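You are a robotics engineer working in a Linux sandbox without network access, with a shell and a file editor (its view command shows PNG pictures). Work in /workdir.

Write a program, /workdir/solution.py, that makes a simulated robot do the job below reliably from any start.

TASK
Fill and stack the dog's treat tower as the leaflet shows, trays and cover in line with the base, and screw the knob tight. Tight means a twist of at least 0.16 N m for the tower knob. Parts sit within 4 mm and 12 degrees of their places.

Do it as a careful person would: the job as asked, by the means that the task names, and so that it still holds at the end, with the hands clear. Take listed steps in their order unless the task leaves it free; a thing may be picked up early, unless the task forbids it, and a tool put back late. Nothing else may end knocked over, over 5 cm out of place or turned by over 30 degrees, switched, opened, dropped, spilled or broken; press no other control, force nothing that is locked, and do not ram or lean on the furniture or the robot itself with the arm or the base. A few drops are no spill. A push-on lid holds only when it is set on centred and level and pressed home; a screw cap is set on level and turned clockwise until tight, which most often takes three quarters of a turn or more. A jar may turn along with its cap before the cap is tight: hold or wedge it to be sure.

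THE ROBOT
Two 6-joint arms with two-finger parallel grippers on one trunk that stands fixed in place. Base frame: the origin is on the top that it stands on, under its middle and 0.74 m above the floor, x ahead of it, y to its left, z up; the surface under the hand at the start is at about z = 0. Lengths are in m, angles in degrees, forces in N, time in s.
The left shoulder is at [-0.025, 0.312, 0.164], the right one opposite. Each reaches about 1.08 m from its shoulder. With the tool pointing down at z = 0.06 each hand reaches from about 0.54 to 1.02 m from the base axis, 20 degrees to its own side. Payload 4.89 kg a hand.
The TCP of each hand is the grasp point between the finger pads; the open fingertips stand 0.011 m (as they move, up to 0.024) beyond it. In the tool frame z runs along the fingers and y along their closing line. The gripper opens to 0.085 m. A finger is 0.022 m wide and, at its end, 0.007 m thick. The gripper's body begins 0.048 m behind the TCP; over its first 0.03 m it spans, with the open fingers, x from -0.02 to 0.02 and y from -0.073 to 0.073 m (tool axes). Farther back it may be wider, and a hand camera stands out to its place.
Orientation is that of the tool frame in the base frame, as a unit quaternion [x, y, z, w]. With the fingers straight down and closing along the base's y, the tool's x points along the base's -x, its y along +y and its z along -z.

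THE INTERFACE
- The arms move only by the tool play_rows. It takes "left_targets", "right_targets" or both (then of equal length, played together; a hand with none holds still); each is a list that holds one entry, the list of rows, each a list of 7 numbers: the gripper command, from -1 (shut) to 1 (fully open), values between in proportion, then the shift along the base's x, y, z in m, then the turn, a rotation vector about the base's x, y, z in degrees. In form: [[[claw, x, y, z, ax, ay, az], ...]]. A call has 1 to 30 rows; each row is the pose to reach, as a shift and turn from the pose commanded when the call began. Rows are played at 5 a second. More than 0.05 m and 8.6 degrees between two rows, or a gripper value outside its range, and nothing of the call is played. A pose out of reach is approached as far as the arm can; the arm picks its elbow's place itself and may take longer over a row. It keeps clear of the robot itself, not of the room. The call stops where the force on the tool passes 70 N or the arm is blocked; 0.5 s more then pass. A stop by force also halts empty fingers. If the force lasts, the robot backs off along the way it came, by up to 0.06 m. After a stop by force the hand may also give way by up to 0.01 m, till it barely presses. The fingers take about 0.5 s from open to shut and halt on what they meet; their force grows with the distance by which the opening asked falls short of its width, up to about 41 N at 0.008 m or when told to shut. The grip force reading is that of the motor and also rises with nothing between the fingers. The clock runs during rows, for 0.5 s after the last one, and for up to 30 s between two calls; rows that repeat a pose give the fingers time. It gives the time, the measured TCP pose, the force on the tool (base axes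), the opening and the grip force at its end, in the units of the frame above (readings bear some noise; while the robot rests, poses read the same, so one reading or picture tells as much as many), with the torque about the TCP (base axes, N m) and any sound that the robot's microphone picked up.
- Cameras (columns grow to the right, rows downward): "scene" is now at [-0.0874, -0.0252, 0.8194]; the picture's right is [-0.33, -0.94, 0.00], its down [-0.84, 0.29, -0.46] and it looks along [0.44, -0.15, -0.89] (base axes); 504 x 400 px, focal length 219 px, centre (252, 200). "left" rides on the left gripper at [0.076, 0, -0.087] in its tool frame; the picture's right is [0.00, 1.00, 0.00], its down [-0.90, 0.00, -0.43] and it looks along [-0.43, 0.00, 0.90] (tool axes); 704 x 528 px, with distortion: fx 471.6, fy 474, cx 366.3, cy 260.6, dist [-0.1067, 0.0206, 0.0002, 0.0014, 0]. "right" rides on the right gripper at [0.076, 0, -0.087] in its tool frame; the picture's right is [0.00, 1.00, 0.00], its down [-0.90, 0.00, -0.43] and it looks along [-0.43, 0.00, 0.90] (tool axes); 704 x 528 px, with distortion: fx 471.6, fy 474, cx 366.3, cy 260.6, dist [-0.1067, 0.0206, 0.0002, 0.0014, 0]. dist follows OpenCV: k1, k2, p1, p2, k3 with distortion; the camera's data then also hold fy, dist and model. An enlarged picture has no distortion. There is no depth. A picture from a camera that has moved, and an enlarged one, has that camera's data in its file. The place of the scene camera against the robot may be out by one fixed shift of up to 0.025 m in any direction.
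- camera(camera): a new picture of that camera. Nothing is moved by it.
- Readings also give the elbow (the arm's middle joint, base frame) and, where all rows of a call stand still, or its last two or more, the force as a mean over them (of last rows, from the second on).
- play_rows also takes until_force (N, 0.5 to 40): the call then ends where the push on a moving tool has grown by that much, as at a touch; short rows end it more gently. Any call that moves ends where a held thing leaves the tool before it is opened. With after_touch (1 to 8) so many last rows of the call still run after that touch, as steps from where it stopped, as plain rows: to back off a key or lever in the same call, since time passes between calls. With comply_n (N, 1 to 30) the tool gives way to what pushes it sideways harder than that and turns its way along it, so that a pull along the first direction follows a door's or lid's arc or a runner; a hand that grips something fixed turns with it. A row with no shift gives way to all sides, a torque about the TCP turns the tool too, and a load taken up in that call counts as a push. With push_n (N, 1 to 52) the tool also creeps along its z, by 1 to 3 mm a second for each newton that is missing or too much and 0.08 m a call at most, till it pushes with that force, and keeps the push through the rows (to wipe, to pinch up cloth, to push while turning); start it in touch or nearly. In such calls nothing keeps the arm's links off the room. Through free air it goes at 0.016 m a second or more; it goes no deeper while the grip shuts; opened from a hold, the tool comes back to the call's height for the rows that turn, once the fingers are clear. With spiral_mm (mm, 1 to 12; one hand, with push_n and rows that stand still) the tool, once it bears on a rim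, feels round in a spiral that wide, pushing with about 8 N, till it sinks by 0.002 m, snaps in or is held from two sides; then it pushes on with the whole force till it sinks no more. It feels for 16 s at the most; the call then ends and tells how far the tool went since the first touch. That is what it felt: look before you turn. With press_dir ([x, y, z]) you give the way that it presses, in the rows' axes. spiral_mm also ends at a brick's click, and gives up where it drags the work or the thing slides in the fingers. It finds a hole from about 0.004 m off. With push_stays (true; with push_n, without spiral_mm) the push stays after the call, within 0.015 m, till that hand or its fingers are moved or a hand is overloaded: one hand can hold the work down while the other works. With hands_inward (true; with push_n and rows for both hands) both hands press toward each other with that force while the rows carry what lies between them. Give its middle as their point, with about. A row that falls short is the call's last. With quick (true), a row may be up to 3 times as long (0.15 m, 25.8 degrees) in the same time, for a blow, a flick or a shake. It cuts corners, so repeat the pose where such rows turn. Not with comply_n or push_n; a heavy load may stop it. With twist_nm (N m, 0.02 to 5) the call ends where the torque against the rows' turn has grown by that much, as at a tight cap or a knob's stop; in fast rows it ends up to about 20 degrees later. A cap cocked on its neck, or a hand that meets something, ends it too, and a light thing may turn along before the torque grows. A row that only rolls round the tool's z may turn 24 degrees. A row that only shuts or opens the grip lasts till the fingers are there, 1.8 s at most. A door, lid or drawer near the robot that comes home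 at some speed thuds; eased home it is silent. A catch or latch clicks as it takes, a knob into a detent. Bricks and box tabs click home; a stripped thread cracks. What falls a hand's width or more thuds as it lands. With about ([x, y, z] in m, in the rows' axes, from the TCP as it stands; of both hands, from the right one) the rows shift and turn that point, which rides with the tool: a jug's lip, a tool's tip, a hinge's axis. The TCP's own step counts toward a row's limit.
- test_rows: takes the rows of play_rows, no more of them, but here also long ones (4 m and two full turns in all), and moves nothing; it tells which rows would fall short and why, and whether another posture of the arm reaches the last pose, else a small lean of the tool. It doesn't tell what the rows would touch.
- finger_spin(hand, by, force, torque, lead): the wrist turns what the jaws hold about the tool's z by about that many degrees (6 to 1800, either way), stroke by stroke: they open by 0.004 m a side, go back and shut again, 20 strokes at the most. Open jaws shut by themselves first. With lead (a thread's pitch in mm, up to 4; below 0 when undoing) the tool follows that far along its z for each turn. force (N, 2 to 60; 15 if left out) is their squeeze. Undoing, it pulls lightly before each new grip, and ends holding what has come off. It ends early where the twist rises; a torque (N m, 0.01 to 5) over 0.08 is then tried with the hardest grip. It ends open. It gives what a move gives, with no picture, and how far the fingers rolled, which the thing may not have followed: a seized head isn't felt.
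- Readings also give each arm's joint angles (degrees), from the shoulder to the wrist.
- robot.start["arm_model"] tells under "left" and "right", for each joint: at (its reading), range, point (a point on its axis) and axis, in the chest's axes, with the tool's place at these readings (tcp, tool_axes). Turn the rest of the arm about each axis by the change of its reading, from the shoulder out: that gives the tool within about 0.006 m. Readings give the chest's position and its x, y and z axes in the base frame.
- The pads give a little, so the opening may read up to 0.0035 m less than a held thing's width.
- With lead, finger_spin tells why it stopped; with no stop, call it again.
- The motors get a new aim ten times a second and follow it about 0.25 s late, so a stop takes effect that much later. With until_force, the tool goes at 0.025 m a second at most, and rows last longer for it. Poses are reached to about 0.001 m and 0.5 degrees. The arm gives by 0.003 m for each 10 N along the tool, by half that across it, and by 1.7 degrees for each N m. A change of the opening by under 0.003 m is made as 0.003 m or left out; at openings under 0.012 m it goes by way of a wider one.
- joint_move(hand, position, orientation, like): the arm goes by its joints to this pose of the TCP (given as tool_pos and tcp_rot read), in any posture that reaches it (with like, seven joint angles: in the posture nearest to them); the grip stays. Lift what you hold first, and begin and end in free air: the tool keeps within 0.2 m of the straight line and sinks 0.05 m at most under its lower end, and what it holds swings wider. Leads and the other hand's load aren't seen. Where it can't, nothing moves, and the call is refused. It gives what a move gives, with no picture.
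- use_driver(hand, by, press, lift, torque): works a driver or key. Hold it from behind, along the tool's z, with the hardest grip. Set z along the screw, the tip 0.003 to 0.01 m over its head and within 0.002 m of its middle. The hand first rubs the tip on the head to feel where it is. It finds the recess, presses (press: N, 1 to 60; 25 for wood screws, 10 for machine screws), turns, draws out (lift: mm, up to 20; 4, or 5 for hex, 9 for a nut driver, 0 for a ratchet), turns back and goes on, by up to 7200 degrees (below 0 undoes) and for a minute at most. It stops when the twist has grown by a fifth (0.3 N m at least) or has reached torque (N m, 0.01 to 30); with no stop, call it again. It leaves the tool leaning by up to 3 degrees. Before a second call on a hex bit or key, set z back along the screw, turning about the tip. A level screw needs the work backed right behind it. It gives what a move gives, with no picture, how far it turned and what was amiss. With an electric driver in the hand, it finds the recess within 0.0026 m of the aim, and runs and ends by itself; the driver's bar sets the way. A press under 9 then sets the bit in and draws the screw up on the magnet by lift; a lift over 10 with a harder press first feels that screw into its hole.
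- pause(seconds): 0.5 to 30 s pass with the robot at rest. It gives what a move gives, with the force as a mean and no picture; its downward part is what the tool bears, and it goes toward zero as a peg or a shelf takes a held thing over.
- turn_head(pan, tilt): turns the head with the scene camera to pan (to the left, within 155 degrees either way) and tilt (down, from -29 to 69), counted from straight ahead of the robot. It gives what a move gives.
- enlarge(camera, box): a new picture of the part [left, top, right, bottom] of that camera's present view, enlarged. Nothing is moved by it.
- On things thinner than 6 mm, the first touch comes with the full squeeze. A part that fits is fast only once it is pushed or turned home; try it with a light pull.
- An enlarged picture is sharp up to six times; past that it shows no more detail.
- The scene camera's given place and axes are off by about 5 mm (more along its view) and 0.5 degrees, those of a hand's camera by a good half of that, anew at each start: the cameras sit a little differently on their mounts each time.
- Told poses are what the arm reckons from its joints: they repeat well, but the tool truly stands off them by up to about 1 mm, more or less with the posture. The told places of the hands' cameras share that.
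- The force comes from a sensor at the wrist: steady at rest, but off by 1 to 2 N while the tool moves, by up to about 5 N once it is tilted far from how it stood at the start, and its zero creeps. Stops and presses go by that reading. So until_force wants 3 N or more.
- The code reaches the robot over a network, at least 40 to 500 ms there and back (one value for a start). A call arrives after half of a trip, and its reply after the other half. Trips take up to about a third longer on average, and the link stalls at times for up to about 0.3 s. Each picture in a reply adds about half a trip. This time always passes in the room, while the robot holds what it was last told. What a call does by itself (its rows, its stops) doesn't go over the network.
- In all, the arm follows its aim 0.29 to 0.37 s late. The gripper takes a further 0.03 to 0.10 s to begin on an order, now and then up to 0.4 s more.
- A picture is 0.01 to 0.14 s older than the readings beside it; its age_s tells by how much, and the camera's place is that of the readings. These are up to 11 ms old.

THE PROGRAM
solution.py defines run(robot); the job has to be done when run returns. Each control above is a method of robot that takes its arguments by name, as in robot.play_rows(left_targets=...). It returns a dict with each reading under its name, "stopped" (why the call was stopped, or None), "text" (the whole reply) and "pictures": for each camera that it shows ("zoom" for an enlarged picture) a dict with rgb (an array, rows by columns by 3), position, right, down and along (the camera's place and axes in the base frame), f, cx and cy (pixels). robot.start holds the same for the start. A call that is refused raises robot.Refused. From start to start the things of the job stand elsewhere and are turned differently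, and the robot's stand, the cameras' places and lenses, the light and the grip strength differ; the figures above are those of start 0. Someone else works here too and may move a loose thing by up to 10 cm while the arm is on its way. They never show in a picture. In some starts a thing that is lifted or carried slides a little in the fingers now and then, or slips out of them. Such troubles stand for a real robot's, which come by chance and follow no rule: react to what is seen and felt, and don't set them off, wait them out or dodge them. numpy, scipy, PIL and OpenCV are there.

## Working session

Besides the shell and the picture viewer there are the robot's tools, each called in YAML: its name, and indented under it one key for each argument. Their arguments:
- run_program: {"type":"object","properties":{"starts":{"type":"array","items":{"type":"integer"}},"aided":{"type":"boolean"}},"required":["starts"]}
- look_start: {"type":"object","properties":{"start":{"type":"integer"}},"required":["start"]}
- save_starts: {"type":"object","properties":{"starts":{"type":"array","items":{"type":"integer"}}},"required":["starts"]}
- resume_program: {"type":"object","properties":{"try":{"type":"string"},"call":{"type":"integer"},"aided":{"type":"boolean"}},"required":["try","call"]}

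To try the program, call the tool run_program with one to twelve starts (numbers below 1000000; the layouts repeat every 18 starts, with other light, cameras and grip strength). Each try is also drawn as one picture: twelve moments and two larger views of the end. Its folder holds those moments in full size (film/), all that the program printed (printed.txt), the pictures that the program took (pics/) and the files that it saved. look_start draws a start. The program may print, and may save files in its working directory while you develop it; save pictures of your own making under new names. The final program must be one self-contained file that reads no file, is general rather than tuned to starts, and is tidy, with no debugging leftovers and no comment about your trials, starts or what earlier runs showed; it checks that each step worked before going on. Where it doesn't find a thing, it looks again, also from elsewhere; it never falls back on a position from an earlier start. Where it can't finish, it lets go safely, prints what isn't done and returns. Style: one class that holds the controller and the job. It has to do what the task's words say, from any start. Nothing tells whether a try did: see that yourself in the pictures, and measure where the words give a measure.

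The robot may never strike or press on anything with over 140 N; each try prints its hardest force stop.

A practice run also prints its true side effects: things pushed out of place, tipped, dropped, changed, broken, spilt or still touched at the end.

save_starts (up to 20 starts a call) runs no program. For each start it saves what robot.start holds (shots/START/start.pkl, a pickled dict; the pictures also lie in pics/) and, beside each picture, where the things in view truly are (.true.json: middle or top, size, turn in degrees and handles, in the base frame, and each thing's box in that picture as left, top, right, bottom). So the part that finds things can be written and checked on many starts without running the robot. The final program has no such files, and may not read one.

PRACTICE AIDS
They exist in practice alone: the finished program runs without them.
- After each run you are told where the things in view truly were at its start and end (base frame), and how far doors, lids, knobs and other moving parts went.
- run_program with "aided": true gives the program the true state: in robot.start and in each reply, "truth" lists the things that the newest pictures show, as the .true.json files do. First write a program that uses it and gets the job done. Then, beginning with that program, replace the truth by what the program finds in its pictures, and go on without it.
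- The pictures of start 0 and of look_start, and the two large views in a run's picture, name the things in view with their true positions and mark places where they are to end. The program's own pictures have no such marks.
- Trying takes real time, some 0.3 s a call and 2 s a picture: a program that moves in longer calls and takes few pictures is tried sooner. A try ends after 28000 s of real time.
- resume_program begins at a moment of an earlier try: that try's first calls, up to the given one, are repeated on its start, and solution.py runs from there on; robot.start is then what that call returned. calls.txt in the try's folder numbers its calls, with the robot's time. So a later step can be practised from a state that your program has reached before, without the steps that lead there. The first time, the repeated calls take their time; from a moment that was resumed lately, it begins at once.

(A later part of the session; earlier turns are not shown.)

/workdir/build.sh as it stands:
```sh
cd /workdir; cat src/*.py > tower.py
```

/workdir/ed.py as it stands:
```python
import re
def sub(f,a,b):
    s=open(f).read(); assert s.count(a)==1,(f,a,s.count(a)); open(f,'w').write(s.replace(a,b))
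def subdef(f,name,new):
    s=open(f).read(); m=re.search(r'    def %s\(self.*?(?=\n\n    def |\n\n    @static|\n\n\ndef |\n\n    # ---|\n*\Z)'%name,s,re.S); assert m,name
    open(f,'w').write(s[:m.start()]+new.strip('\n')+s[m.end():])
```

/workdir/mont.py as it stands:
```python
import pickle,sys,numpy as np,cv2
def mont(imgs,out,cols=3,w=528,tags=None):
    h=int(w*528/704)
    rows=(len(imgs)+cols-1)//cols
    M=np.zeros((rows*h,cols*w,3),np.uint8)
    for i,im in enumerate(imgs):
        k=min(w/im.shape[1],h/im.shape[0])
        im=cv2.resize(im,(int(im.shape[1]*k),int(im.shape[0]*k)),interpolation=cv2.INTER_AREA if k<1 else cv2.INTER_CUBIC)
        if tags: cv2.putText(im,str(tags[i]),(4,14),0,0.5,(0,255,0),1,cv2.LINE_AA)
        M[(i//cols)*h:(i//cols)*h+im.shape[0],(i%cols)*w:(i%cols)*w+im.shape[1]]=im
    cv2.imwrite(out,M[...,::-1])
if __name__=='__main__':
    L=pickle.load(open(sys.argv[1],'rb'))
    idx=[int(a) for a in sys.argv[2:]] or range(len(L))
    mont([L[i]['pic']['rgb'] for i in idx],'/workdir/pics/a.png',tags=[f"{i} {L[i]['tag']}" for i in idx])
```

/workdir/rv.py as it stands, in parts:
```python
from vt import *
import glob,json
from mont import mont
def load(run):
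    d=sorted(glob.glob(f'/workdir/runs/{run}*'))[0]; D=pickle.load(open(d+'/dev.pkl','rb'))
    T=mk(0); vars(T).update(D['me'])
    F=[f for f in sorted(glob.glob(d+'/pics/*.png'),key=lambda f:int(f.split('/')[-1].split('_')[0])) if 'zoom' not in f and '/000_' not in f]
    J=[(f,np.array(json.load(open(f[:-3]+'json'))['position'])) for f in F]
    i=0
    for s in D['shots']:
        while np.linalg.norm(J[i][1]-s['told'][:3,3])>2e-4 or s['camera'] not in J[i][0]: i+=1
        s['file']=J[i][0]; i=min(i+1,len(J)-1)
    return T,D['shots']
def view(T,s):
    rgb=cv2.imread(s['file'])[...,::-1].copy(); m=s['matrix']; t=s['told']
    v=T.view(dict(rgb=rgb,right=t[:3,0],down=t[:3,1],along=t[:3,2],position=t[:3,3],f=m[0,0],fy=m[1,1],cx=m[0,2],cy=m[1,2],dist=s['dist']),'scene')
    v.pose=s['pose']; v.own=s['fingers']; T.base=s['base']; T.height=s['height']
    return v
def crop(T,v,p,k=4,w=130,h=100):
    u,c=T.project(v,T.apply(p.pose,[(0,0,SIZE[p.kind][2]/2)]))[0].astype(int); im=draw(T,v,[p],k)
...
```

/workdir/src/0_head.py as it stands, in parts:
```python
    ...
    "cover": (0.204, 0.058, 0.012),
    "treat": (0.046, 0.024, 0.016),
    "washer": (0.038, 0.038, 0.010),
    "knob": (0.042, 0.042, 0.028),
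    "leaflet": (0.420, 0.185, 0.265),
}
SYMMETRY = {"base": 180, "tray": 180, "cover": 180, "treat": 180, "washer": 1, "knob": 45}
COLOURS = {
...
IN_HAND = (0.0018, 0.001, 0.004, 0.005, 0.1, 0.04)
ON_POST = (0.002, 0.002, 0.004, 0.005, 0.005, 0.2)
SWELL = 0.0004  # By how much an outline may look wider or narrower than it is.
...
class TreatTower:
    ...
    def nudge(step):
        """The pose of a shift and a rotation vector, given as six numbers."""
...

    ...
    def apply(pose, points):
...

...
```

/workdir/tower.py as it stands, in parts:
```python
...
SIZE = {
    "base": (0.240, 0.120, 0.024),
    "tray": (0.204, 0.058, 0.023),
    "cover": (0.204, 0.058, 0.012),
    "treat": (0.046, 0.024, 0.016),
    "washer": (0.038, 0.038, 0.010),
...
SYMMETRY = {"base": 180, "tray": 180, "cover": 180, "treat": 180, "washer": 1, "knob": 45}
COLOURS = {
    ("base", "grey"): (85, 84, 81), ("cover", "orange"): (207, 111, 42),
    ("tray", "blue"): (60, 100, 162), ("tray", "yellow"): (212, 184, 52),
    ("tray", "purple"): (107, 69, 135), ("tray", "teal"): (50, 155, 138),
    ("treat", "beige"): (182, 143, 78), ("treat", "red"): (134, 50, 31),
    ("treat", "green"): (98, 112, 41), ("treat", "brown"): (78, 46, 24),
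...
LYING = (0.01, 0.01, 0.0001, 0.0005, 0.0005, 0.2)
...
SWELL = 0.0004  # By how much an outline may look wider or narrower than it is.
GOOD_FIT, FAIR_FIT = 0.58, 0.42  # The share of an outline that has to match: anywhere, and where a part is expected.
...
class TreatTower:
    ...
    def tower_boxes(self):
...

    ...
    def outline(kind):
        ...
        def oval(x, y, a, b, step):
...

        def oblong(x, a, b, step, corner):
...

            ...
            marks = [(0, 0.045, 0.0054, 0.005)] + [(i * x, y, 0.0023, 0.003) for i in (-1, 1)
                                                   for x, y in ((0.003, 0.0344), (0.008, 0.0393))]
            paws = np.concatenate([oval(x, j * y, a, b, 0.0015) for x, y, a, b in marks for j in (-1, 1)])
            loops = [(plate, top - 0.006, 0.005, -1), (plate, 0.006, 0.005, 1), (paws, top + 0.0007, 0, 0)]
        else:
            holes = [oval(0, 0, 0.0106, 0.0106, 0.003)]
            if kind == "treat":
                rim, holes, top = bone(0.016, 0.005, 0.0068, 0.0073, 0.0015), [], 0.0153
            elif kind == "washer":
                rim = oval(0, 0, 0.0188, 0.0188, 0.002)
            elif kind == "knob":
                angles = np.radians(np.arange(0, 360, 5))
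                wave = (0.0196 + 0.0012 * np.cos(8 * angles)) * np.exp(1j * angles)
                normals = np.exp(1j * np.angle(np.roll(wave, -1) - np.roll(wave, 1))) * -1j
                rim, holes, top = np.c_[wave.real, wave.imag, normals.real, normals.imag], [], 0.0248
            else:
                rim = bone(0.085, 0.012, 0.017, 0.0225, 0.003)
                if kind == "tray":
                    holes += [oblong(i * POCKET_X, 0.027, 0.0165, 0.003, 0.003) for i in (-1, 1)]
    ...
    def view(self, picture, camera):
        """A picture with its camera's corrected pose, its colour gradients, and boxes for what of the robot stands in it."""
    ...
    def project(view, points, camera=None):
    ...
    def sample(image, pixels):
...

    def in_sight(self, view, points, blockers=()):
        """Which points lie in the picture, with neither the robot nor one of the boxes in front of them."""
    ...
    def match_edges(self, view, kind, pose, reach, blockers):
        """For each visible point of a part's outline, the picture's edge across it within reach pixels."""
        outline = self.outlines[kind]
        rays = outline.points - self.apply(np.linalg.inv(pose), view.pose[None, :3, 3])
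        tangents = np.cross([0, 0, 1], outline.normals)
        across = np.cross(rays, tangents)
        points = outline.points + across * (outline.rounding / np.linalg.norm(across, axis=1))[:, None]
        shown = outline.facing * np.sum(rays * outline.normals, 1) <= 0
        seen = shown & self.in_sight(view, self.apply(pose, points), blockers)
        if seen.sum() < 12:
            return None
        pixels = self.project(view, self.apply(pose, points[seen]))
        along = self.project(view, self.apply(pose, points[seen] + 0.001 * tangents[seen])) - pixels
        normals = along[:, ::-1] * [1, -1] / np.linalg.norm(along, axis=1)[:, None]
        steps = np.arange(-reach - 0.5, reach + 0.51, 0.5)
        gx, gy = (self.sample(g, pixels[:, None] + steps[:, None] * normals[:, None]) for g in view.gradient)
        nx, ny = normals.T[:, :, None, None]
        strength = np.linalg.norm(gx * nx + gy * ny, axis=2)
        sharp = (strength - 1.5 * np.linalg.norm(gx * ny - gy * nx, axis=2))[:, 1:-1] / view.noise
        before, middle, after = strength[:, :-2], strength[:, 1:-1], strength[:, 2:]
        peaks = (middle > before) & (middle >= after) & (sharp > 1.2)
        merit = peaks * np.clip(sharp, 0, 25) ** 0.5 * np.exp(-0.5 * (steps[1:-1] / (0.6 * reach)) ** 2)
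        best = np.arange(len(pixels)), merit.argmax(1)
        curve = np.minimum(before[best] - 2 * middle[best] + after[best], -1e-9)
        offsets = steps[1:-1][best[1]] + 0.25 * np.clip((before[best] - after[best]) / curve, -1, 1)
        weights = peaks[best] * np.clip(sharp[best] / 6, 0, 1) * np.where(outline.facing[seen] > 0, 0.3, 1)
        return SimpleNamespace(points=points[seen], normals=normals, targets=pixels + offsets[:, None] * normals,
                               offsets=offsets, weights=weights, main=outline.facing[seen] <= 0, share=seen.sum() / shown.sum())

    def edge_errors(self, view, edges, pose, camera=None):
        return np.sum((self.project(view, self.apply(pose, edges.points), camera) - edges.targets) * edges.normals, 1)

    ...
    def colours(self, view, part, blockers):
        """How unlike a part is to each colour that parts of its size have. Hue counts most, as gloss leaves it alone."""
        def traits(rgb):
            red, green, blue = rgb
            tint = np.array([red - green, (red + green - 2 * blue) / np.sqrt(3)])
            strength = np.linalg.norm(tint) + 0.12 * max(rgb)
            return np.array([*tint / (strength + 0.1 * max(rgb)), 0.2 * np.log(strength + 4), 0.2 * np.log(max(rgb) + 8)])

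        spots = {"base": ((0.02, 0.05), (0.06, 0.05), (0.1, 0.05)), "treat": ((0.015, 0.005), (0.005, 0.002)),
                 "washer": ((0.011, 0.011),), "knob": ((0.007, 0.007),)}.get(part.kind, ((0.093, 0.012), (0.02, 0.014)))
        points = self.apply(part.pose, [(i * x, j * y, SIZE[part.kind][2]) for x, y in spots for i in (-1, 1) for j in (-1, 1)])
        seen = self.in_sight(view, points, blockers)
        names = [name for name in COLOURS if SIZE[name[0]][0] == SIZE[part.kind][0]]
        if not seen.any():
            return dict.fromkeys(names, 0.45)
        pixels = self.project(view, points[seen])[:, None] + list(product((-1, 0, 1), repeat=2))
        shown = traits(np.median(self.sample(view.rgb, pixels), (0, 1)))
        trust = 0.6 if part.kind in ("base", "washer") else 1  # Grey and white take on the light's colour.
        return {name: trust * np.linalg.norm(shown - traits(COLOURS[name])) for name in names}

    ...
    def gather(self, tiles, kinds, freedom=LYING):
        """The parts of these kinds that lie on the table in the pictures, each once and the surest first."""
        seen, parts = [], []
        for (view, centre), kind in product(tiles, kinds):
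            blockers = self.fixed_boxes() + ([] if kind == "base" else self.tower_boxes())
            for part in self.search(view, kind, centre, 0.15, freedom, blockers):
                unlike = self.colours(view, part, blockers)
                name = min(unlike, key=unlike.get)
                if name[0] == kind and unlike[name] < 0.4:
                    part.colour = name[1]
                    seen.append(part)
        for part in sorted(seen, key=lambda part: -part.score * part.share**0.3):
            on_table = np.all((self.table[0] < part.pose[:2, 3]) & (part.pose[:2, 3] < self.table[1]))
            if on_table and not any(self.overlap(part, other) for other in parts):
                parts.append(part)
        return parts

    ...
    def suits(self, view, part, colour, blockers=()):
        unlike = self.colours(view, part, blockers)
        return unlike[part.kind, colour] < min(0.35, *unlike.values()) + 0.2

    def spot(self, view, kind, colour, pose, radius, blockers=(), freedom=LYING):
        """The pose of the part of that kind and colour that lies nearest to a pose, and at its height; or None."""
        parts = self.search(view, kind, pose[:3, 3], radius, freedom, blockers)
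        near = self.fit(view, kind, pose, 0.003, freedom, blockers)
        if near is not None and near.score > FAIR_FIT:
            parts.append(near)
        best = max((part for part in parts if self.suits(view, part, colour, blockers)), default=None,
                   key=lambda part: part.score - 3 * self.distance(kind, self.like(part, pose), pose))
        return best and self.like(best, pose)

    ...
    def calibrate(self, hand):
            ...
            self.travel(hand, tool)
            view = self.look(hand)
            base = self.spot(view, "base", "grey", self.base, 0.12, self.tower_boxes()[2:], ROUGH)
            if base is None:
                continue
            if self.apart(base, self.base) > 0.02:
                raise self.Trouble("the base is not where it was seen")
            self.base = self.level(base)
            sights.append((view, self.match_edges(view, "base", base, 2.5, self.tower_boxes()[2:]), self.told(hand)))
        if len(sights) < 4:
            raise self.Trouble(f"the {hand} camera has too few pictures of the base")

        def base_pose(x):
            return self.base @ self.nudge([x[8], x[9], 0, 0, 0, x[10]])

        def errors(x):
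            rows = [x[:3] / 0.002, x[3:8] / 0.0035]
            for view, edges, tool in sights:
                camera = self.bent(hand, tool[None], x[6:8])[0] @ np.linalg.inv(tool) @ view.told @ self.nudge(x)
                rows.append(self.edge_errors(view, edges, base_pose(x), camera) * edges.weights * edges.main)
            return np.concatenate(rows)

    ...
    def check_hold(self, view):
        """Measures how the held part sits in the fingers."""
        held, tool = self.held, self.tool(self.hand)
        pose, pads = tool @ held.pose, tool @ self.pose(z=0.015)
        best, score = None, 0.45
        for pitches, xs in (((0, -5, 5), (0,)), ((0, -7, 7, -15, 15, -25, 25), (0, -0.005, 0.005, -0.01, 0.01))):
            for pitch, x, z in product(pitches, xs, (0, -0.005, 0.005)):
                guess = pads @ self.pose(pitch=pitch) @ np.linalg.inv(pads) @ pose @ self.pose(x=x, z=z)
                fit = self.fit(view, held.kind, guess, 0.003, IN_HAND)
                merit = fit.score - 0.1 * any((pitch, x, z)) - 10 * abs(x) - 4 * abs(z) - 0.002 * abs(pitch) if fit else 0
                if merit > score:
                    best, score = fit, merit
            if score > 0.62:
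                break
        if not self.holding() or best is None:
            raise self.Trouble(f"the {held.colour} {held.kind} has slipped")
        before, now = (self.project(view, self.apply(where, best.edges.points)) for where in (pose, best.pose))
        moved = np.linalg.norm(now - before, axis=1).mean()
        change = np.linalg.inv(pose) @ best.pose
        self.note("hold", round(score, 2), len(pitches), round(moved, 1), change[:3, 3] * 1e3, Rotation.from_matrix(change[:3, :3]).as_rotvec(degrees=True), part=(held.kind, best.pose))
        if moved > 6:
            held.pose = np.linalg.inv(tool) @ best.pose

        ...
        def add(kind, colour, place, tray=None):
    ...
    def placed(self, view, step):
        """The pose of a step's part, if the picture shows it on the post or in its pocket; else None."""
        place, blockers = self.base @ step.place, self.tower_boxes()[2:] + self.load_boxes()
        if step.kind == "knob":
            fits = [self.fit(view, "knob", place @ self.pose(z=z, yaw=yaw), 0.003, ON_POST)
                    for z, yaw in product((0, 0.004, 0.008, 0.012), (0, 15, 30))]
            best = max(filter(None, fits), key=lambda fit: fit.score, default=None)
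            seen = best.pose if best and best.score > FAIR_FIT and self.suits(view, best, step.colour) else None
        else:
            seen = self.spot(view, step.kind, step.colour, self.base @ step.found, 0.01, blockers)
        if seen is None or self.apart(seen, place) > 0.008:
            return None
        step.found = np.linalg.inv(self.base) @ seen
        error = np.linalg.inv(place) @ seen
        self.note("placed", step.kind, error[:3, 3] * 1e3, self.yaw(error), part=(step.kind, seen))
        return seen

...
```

```bash
cd /workdir && cp harness.py solution.py; grep -h -E "calib|TROUBLE" runs/029*/log.txt | cut -c1-150; cat > dd.py <<'E'
from rv import *
def drops():
    out=[]
    for d in sorted(glob.glob('/workdir/runs/029*')):
        for l in open(d+'/log.txt'):
            if 'DROPPED' in l: out.append(dict(eval(l.split('DROPPED')[1]),run=d.split('/')[-1]))
    return out
if __name__=='__main__':
    for i,d in enumerate(drops()):
        t=d['truth']
        print(i,d['run'][-2:],d['mode'],d['colour'],'z0 %.2f'%d['site'][2],t and ('dist %.0f'%(np.linalg.norm(np.array(d['site'][:2])-t['centre'][:2])*1e3),t['tilt'],t['foot_top_z']))
E
python3 dd.py
```

```text
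27 59s c23 TROUBLE the base is not where it was seen 85.20 [297.4  34.6 219.6]
67 137s c48 calib right 8 [ 1.9 -1.8  4.9] [-0.1 -0.2  0.   0.1 -0. ] 0.56
82 175s c53 calib left 7 [ 1.6  0.9 -1.2] [-0.1  0.1 -0.2 -0.1  0.1] 0.41
39 78s c26 calib right 7 [-0.5 -3.5  2.1] [-0.1 -0.1  0.2  0.   0.5] 0.46
57 120s c31 calib left 8 [2.  1.4 1.5] [-0.1  0.  -0.2 -0.1 -0. ] 0.41
36 76s c26 calib right 6 [-0.6  2.1  4.1] [-0.2 -0.1  0.3 -0.1  0. ] 0.54
49 109s c29 calib left 6 [-0.9 -2.1  1.7] [-0.2 -0.4 -0.2 -0.   0. ] 0.49
42 85s c27 calib right 8 [ 2.6  1.9 -3.3] [-0.  -0.  -0.   0.1  0.1] 0.41
56 119s c31 calib left 6 [ 3.  -2.1 -6.7] [0.1 0.1 0.1 0.1 0.1] 0.47
172 380s c86 TROUBLE the red treat is not where it was seen
41 84s c27 calib right 8 [1.3 1.2 0.7] [-0.2 -0.1  0.2 -0.  -0.1] 0.39
59 128s c32 calib left 8 [-2.8  1.5 -2.2] [ 0.1  0.1  0.1  0.  -0. ] 0.34
201 451s c90 TROUBLE the red treat didn't come up
42 94s c27 calib right 8 [ 0.5 -0.7 -8.4] [-0.1  0.   0.2  0.   0. ] 0.47
60 141s c32 calib left 8 [ 0.5  2.5 -0.9] [-0.  -0.3  0.  -0.1 -0. ] 0.49
124 296s c82 TROUBLE the purple tray is not where it was seen 69.30 [ 106.7 -207.4   55.8]
39 83s c26 calib right 7 [ 0.8 -2.3  6.5] [-0.   0.3 -0.1 -0.   0. ] 0.53
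52 119s c30 calib left 6 [ 2.4 -0.9 -1.7] [ 0.2 -0.   0.2 -0.   0.1] 0.50
27 59s c23 TROUBLE the base is not where it was seen 85.30 [213.9  37.4 219.9]
62 129s c46 calib right 6 [ 4.7 -0.9 -4. ] [-0.  -0.1  0.2 -0.   0. ] 0.44
75 163s c50 calib left 6 [1.5 2.6 2.1] [-0.1 -0.1  0.  -0.   0.1] 0.69
42 96s c27 calib right 8 [ 0.2  1.8 -3.8] [-0.1  0.2  0.1  0.  -0. ] 0.43
60 143s c32 calib left 8 [ 0.7  0.6 -5.2] [ 0.2 -0.  -0.1  0.  -0.1] 0.45
42 82s c27 calib right 8 [ 0.5 -2.  -0. ] [-0.   0.3 -0.1  0.  -0.1] 0.49
60 123s c32 calib left 8 [ 1.7  0.7 -2.6] [-0.   0.2  0.1 -0.1 -0. ] 0.36
0 63 tray beige z0 0.13 ('dist 43', 0, [0.012, 0.028])
1 63 table green z0 0.10 ('dist 19', 0, [0.0, 0.016])
2 63 top beige z0 0.17 ('dist 42', 0, [0.024, 0.04])
3 63 plate green z0 0.17 ('dist 72', 180, [0.0, 0.016])
4 63 tray brown z0 0.11 ('dist 71', 180, [0.0, 0.016])
5 63 table red z0 0.12 ('dist 32', 0, [0.0, 0.016])
6 63 top brown z0 0.17 ('dist 15', 31, [0.028, 0.066])
7 63 plate red z0 0.17 ('dist 117', 90, [0.0, 0.024])
8 64 table beige z0 0.16 ('dist 60', 0, [0.0, 0.016])
9 64 top beige z0 0.17 ('dist 22', 0, [0.07, 0.086])
10 64 plate brown z0 0.17 ('dist 102', 0, [0.0, 0.016])
11 64 tray green z0 0.13 ('dist 49', 0, [0.0, 0.016])
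12 64 table green z0 0.14 ('dist 14', 0, [0.0, 0.016])
13 64 top red z0 0.17 ('dist 71', 90, [0.0, 0.024])
14 64 plate red z0 0.17 ('dist 86', 90, [0.0, 0.024])
15 64 tray brown z0 0.13 ('dist 34', 0, [0.023, 0.039])
16 65 top beige z0 0.17 ('dist 18', 0, [0.093, 0.109])
17 65 plate beige z0 0.17 ('dist 24', 0, [0.024, 0.04])
18 65 tray brown z0 0.16 ('dist 37', 90, [0.0, 0.024])
19 65 table red z0 0.15 ('dist 31', 0, [0.0, 0.016])
20 65 top green z0 0.17 ('dist 96', 0, [0.0, 0.016])
21 65 plate red z0 0.17 ('dist 88', 0, [0.0, 0.016])
22 65 tray green z0 0.16 ('dist 38', 0, [0.0, 0.016])
23 65 table brown z0 0.08 ('dist 25', 0, [0.0, 0.016])
24 66 plate beige z0 0.17 ('dist 95', 180, [0.0, 0.016])
25 66 tray beige z0 0.12 ('dist 38', 0, [0.012, 0.028])
26 66 table green z0 0.15 ('dist 49', 0, [0.0, 0.016])
27 66 top green z0 0.17 ('dist 44', 90, [0.024, 0.048])
28 66 tray brown z0 0.14 ('dist 76', 180, [0.0, 0.016])
29 66 table brown z0 0.14 ('dist 42', 0, [0.0, 0.016])
30 66 top red z0 0.17 ('dist 85', 180, [0.0, 0.016])
31 67 tray beige z0 0.11 ('dist 78', 180, [0.0, 0.016])
32 67 table green z0 0.09 ('dist 29', 0, [0.0, 0.016])
33 67 top beige z0 0.17 ('dist 40', 90, [0.048, 0.096])
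34 67 plate green z0 0.17 ('dist 113', 0, [0.0, 0.016])
35 67 table brown z0 0.09 ('dist 44', 180, [0.0, 0.016])
36 67 top red z0 0.17 ('dist 109', 0, [0.0, 0.016])
37 67 plate brown z0 0.17 ('dist 78', 180, [0.0, 0.016])
38 68 table beige z0 0.11 ('dist 34', 0, [0.0, 0.016])
39 68 top beige z0 0.17 ('dist 86', 180, [0.0, 0.016])
40 68 plate green z0 0.17 ('dist 16', 0, [0.024, 0.04])
41 68 tray green z0 0.08 ('dist 34', 0, [0.0, 0.016])
42 68 table red z0 0.13 ('dist 45', 0, [0.0, 0.016])
43 68 top brown z0 0.17 ('dist 27', 40, [0.073, 0.117])
44 68 plate red z0 0.17 ('dist 115', 0, [0.0, 0.016])
45 68 tray brown z0 0.16 ('dist 10', 0, [0.023, 0.039])
46 69 top beige z0 0.17 ('dist 21', 40, [0.027, 0.072])
47 69 plate beige z0 0.17 ('dist 55', 0, [0.024, 0.04])
48 69 tray red z0 0.17 ('dist 53', 0, [0.0, 0.016])
49 69 table green z0 0.16 ('dist 41', 0, [0.0, 0.016])
50 69 top brown z0 0.17 ('dist 58', 34, [0.0, 0.04])
51 69 plate brown z0 0.17 ('dist 77', 34, [0.0, 0.04])
52 69 tray green z0 0.16 ('dist 38', 0, [0.012, 0.028])
53 69 table red z0 0.16 ('dist 52', 0, [0.0, 0.016])
54 70 plate beige z0 0.17 ('dist 80', 180, [0.0, 0.016])
55 70 tray beige z0 0.08 ('dist 33', 0, [0.012, 0.028])
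56 70 table brown z0 0.06 ('dist 19', 0, [0.0, 0.016])
57 70 top red z0 0.17 ('dist 24', 90, [0.051, 0.075])
58 70 plate red z0 0.17 ('dist 46', 169, [0.016, 0.041])
59 70 tray green z0 0.10 ('dist 21', 0, [0.028, 0.044])
60 70 table green z0 0.13 ('dist 3', 30, [-0.001, 0.038])
61 70 top brown z0 0.17 ('dist 13', 40, [0.049, 0.093])
62 71 tray green z0 0.14 ('dist 26', 0, [0.012, 0.028])
63 71 table beige z0 0.12 ('dist 17', 0, [0.0, 0.016])
64 71 top brown z0 0.17 ('dist 11', 0, [0.093, 0.109])
65 71 plate beige z0 0.17 ('dist 105', 90, [0.0, 0.024])
66 71 tray brown z0 0.11 ('dist 27', 17, [-0.001, 0.029])
67 71 table green z0 0.10 ('dist 18', 0, [0.0, 0.016])
68 71 top red z0 0.17 ('dist 82', 0, [0.0, 0.016])
69 71 plate red z0 0.17 ('dist 43', 0, [0.024, 0.04])
70 72 table beige z0 0.15 ('dist 28', 0, [0.0, 0.016])
71 72 top beige z0 0.17 ('dist 80', 90, [0.0, 0.024])
72 72 plate green z0 0.17 ('dist 15', 48, [0.0, 0.045])
73 72 tray red z0 0.13 ('dist 47', 90, [0.0, 0.024])
74 72 table red z0 0.15 ('dist 15', 32, [0.0, 0.038])
75 72 top brown z0 0.17 ('dist 47', 90, [0.024, 0.048])
76 72 plate green z0 0.17 ('dist 40', 41, [0.0, 0.043])
77 72 tray brown z0 0.12 ('dist 17', 0, [0.023, 0.039])
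```

```bash
cd /workdir && cat > d1.py <<'E'
from dd import *
import sys
D=drops(); ims=[];lab=[]; cache={}
for i in map(int,sys.argv[1:]):
    d=D[i]
    if d['run'] not in cache: cache[d['run']]=load(d['run'])
    T,S=cache[d['run']]
    for n in d['ns']:
        v=view(T,[s for s in S if s['n']==n][0]); u=T.project(v,np.array([d['truth']['centre']]))[0].astype(int)
        im=cv2.copyMakeBorder(v.rgb,200,200,200,200,cv2.BORDER_CONSTANT); u=np.clip(u,-100,[800,620])+200
        ims.append(im[u[1]-80:u[1]+80,u[0]-80:u[0]+80].copy()); lab.append(f"{i} {d['colour']} {d['truth']['tilt']}")
mont(ims,'pics/a.png',9,170,lab)
E
python3 d1.py 0 2 6 7 9 13 14 18 27 33 43 46 50 57 61 65 66 71 72 75 76
```

```text
(no output)
```

View /workdir/pics/a.png

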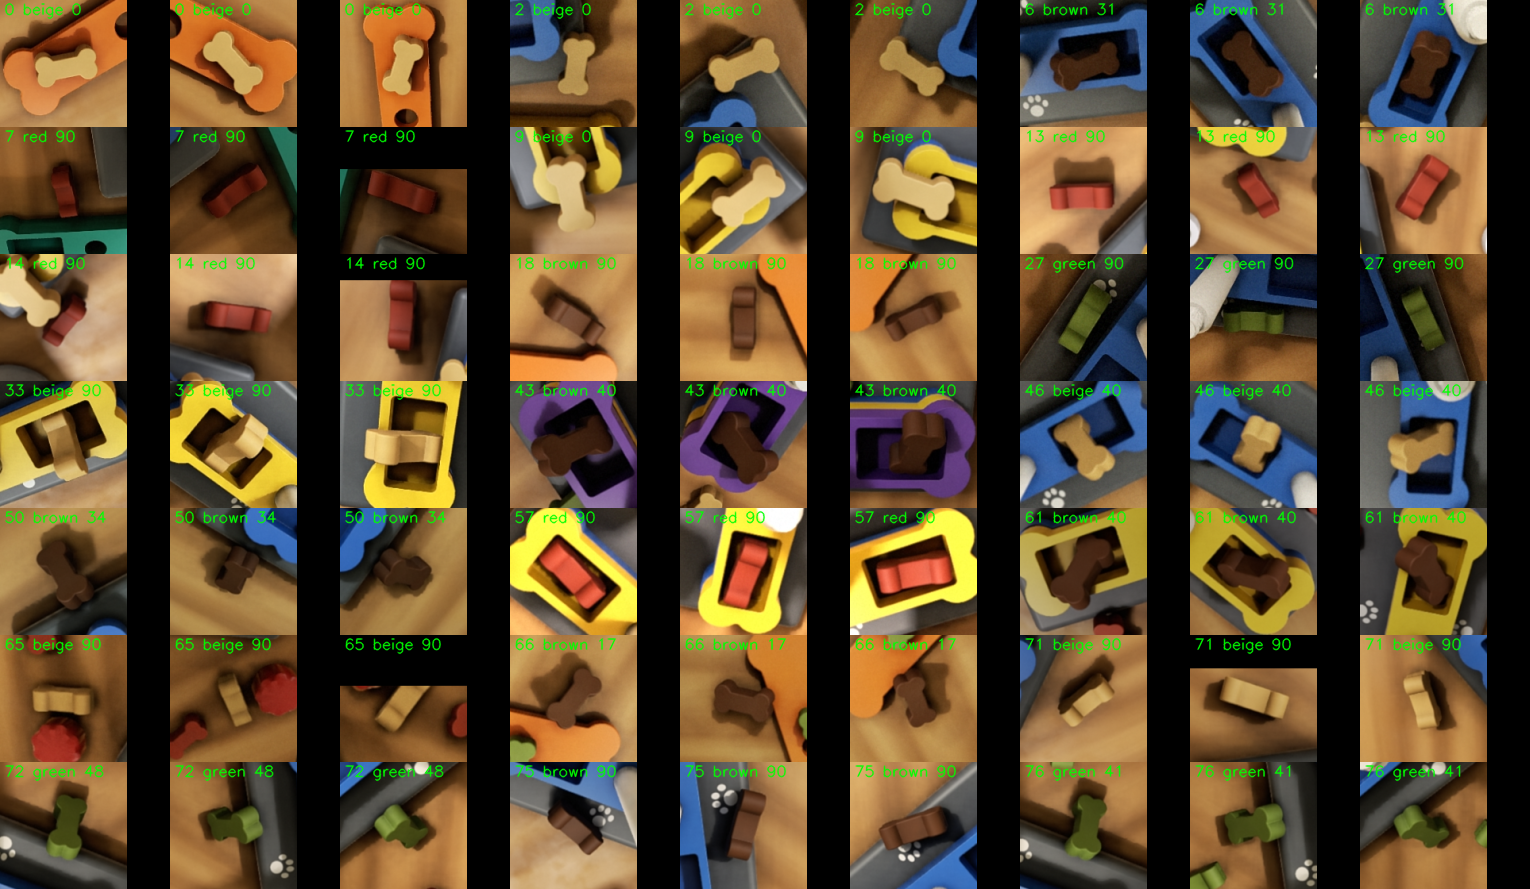

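```bash
cd /workdir && cp -r src src_029 && cat > e.py <<'E'
from ed import *
H,A,M,S,F,D,J=['src/%s.py'%n for n in('0_head','1_arm','2_move','3_see','4_find','5_handle','6_job')]
sub(H,'''    "treat": (0.046, 0.024, 0.016),
''','''    "treat": (0.046, 0.024, 0.016),
    "upright treat": (0.046, 0.016, 0.024),
''')
sub(H,'"treat": 180, "washer"','"treat": 180, "upright treat": 180, "washer"')
sub(H,'''ON_POST = (''','''FALLEN = (0.01, 0.01, 0.01, 0.2, 0.2, 0.2)
ON_POST = (''')
sub(S,'''            elif kind == "washer":
                rim = oval(0, 0, 0.0188, 0.0188, 0.002)
''','''            elif kind == "upright treat":
                rim, holes, top = oblong(0, 0.0225, 0.0078, 0.0015, 0.001), [], 0.021
            elif kind == "washer":
                rim = oval(0, 0, 0.0188, 0.0188, 0.002)
''')
subdef(S,'fit','''
    def fit(self, views, kind, guess, reach=0.003, freedom=LYING, blockers=()):
        """Fits a part's outline to the pictures, from a guess that is within about reach metres.

        freedom tells how far, in metres and radians, the part may be off the guess along and about its axes.
        The result has the pose, the share of the outline in sight and the share of that which matches; or it is None."""
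        pixel = np.linalg.norm(guess[:3, 3] - views[0].pose[:3, 3]) / views[0].matrix[0, 0]
        freedom, shares = np.array(freedom), np.zeros(7)
        fine = max(1.5, 0.0008 / pixel)

        def misfit(shares):
            pose = guess @ self.nudge(shares[:6] * freedom)
            return np.concatenate([self.edge_errors(edges, pose) for edges in matches]) + shares[6] * SWELL / pixel

        for span in np.geomspace(max(reach / pixel, fine), fine, 5):
            pose = guess @ self.nudge(shares[:6] * freedom)
            matches = [edges for view in views if (edges := self.match_edges(view, kind, pose, np.ceil(2 * span) / 2, blockers))]
            if not matches:
                return None
            weights = np.concatenate([edges.weights for edges in matches])
            for scale in (0.6 * span, 0.35 * span):
                errors, *nearby = (misfit(shares + step) for step in np.r_[np.zeros((1, 7)), 0.01 * np.eye(7)])
                slopes = (np.array(nearby) - errors) / 0.01
                weighted = slopes * weights / (1 + (errors / scale) ** 2) / (4 * scale**2)
                shares -= np.linalg.solve(weighted @ slopes.T + np.eye(7), weighted @ errors + shares)
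        main = np.concatenate([edges.main for edges in matches])
        hits = (np.abs(misfit(shares)) < 0.7 * fine) * np.minimum(2 * weights, 1)
        return SimpleNamespace(kind=kind, pose=guess @ self.nudge(shares[:6] * freedom), points=matches[0].points,
                               score=hits[main].sum() / max(main.sum(), 12), share=sum(edges.share for edges in matches) / len(views))
''')
sub(S,'''        return SimpleNamespace(points=points[seen], normals=normals, targets=pixels + offsets[:, None] * normals,
                               offsets=offsets, weights=weights, main''','''        return SimpleNamespace(view=view, points=points[seen], normals=normals, targets=pixels + offsets[:, None] * normals,
                               weights=weights, main''')
subdef(S,'edge_errors','''
    def edge_errors(self, edges, pose, camera=None):
        return np.sum((self.project(edges.view, self.apply(pose, edges.points), camera) - edges.targets) * edges.normals, 1)
''')
subdef(S,'search','''
    def edge_field(self, view, plane, cell, blockers):
        """The picture's edges over a level grid of points, as vectors at twice the angle of their normals."""
        blur = 0.4 * cell * view.matrix[0, 0] / np.linalg.norm(view.pose[:3, 3] - plane.mean((0, 1)))
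        flat = self.sample(cv2.GaussianBlur(view.tone, (0, 0), blur), self.project(view, plane))
        gx, gy = (cv2.Sobel(flat, cv2.CV_32F, i, 1 - i, scale=0.125) for i in (1, 0))
        field = np.sum((gx + 1j * gy) ** 2, 2)
        field *= self.in_sight(view, plane, blockers) / (np.abs(field) + 0.035**2)
        return cv2.GaussianBlur(np.dstack([field.real, field.imag]).astype(np.float32), (0, 0), 0.6)

    def search(self, views, kind, centre, radius, freedom=LYING, blockers=(), rise=0.0, pitch=0.0):
        """The parts of a kind that lie within a square about a point of their underside, or up to rise higher."""
        outline, large = self.outlines[kind], SIZE[kind][0] > 0.1
        cell, layer = 0.0025 if large else 0.0012, 0.005
        points = self.apply(self.pose(pitch=pitch), (outline.points + outline.normals * outline.rounding[:, None])[outline.facing <= 0])
        normals = outline.normals[outline.facing <= 0] @ [1, 1j, 0]
        layers = np.round((points[:, 2].max() - points[:, 2]) / layer).astype(int)
        margin = int(np.linalg.norm(points[:, :2], axis=1).max() / cell) + 3
        xs = np.arange(-int(radius / cell) - margin, int(radius / cell) + margin + 1) * cell
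        heights = np.arange(int(rise / layer), -layers.max() - 1, -1) * layer
        planes = (np.stack(np.broadcast_arrays(xs, xs[:, None], z + points[:, 2].max()), -1) + centre for z in heights)
        fields = [sum(self.edge_field(view, plane, cell, blockers) for view in views) / len(views) for plane in planes]

        best, guesses = -np.inf, 0
        turns = list(product(np.arange(0, 360 if pitch else SYMMETRY[kind], 3 if large else 7.5), range(int(rise / layer) + 1)))
        for index, (yaw, level) in enumerate(turns):
            turn = np.exp(1j * np.radians(yaw))
            cells = np.round(points @ [1, 1j, 0] * turn / cell) + margin * (1 + 1j)
            stencils = np.zeros((layers.max() + 1, 2 * margin + 1, 2 * margin + 1), np.complex64)
            np.add.at(stencils, (layers, cells.imag.astype(int), cells.real.astype(int)), (normals * turn) ** 2 / len(points))
            scores = sum(cv2.matchTemplate(field, np.dstack([stencil.real, stencil.imag]), cv2.TM_CCORR)
                         for field, stencil in zip(fields[level:], stencils))
            best, guesses = np.maximum(best, scores), np.where(scores > best, index, guesses)
        found = []
        for _ in range(6 if large else 14):
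            row, column = np.unravel_index(best.argmax(), best.shape)
            if best[row, column] < 0.13:
                break
            cv2.circle(best, (int(column), int(row)), int(0.02 / cell), 0, -1)
            yaw, level = turns[guesses[row, column]]
            guess = self.pose(*np.add(centre, [xs[column + margin], xs[row + margin], heights[level]]), yaw, pitch)
            part = self.fit(views, kind, guess, 1.6 * cell, freedom, blockers)
            if part is not None and part.score > (0.35 if kind == "base" else GOOD_FIT) and part.share > 0.4:
                found.append(part)
        return found
''')
sub(S,'''        spots = {"base": ((0.02, 0.05), (0.06, 0.05), (0.1, 0.05)), "treat": ((0.015, 0.005), (0.005, 0.002)),
                 "washer": ((0.011, 0.011),), "knob": ((0.007, 0.007),)}''','''        spots = {"base": ((0.02, 0.05), (0.06, 0.05), (0.1, 0.05)), "treat": ((0.015, 0.005), (0.005, 0.002)),
                 "upright treat": ((0.015, 0.003),), "washer": ((0.011, 0.011),), "knob": ((0.007, 0.007),)}''')
sub(S,'''        names = [name for name in COLOURS if SIZE[name[0]][0] == SIZE[part.kind][0]]
        if not seen.any():
            return dict.fromkeys(names, 0.45)''','''        choices = {colour: rgb for (kind, colour), rgb in COLOURS.items() if SIZE[kind][0] == SIZE[part.kind][0]}
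        if not seen.any():
            return dict.fromkeys(choices, 0.45)''')
sub(S,'return {name: trust * np.linalg.norm(shown - traits(COLOURS[name])) for name in names}','return {colour: trust * np.linalg.norm(shown - traits(rgb)) for colour, rgb in choices.items()}')
sub(F,'self.search(view, kind, centre, 0.15, freedom, blockers)','self.search([view], kind, centre, 0.15, freedom, blockers)')
sub(F,'''                name = min(unlike, key=unlike.get)
                if name[0] == kind and unlike[name] < 0.4:
                    part.colour = name[1]
''','''                part.colour = min(unlike, key=unlike.get)
                if (kind, part.colour) in COLOURS and unlike[part.colour] < 0.4:
''')
sub(F,'unlike[part.kind, colour] <','unlike[colour] <')
sub(F,'self.search(view, kind, pose[:3, 3], radius','self.search([view], kind, pose[:3, 3], radius')
sub(F,'self.fit(view, kind, pose, 0.003','self.fit([view], kind, pose, 0.003')
sub(F,'sights.append((view, self.match_edges(','sights.append((self.match_edges(')
sub(F,'for view, edges, tool in sights:','for edges, tool in sights:')
sub(F,'@ view.told @ self.nudge(x)','@ edges.view.told @ self.nudge(x)')
sub(F,'self.edge_errors(view, edges, base_pose(x), camera)','self.edge_errors(edges, base_pose(x), camera)')
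sub(D,'self.fit(view, held.kind','self.fit([view], held.kind')
sub(D,'best.edges.points','best.points')
sub(J,'self.fit(view, "knob"','self.fit([view], "knob"')
E
python3 e.py && ./build.sh && cat > d2.py <<'E'
from dd import *
import sys, multiprocessing as mp, tower
np.set_printoptions(precision=0,suppress=True,linewidth=200)
cv2.setNumThreads(1)
D=drops()
def job(i):
    d=D[i]; T,S=load(d['run']); T.outlines={k:T.outline(k) for k in SYMMETRY}; t=d['truth']; tower.GOOD_FIT=0.3
    V=[view(T,[s for s in S if s['n']==n][0]) for n in d['ns']]; t0=time.process_time(); B=T.tower_boxes()
    c=np.array([*d['site'][:2],0]); out=[]
    for kind,pitch in (('treat',0),('treat',35),('upright treat',0)):
        for p in T.search(V,kind,c,0.12,FALLEN,B,T.height+0.01,pitch):
            p.ok=[T.suits(v,p,d['colour'],B) for v in V]; p.c=T.apply(p.pose,[(0,0,SIZE[kind][2]/2)])[0]; p.err=(p.c-t['centre'])*1e3; p.pitch=pitch; out.append(p)
    def f(p): return '%s%d s%.2f sh%.2f %d e%s t%.0f'%(p.kind[0],p.pitch,p.score,p.share,sum(p.ok),p.err,np.degrees(np.arccos(min(p.pose[2,2],1))))
    near=sorted([p for p in out if np.linalg.norm(p.err)<25],key=lambda p:-p.score)[:2]
    others=[x['centre'] for s in S if s['n'] in d['ns'] for x in s['truth'] if d['colour']+' bone' in x['name']]
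    far=sorted([p for p in out if min(np.linalg.norm(p.c-o) for o in others)>0.025 and sum(p.ok)>=2],key=lambda p:-p.score)[:1]
    return '%d %s t%d z%.0f %.0fs | '%(i,d['colour'],t['tilt'],t['foot_top_z'][0]*1e3,time.process_time()-t0)+' ; '.join(map(f,near))+' || '+' '.join(map(f,far))
ids=list(map(int,sys.argv[1:])) or [i for i,d in enumerate(D) if d['truth']['foot_top_z']!=[0,0.016] or i%4==0]
with mp.Pool(os.cpu_count()) as P: print('\n'.join(P.map(job,ids)))
E
sed -i 's/^import sys, multi/import os, sys, multi/' d2.py; nproc; time OMP_NUM_THREADS=1 python3 d2.py 0 6 7 13
```

```text
2
0 beige t0 z12 35s | t0 s0.94 sh1.00 3 e[-1. -0.  0.] t1 ; t35 s0.48 sh1.00 3 e[-3. -8. -9.] t35 || u0 s0.39 sh0.95 3 e[ 42. 111.  47.] t0
6 brown t31 z28 35s | t35 s0.70 sh0.72 3 e[ 0. -0.  2.] t35 ; t0 s0.53 sh0.72 3 e[ 1.  1. -5.] t9 || u0 s0.63 sh1.00 3 e[-85.  -2. -33.] t8
7 red t90 z0 35s | u0 s0.75 sh0.99 3 e[-1.  0. -2.] t4 ; t0 s0.44 sh0.97 3 e[-1. -0.  1.] t2 || 
13 red t90 z0 49s | u0 s0.69 sh1.00 3 e[-3.  3. -1.] t1 ; t0 s0.53 sh1.00 3 e[-2.  3. -1.] t3 || 
real	1m26.976s
user	2m33.503s
sys	0m2.432s
```

```bash
cd /workdir && python3 - <<'E'
from ed import *
sub('src/3_see.py','cell, layer = 0.0025 if large else 0.0012, 0.005','cell, layer = 0.0025 if large else 0.002 if rise else 0.0012, 0.005')
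E
./build.sh; time OMP_NUM_THREADS=1 python3 d2.py
```

```text
Still running in the background as job /tmp/bash_jobs.1000/994ffe2ff65f (pid 7392).
```

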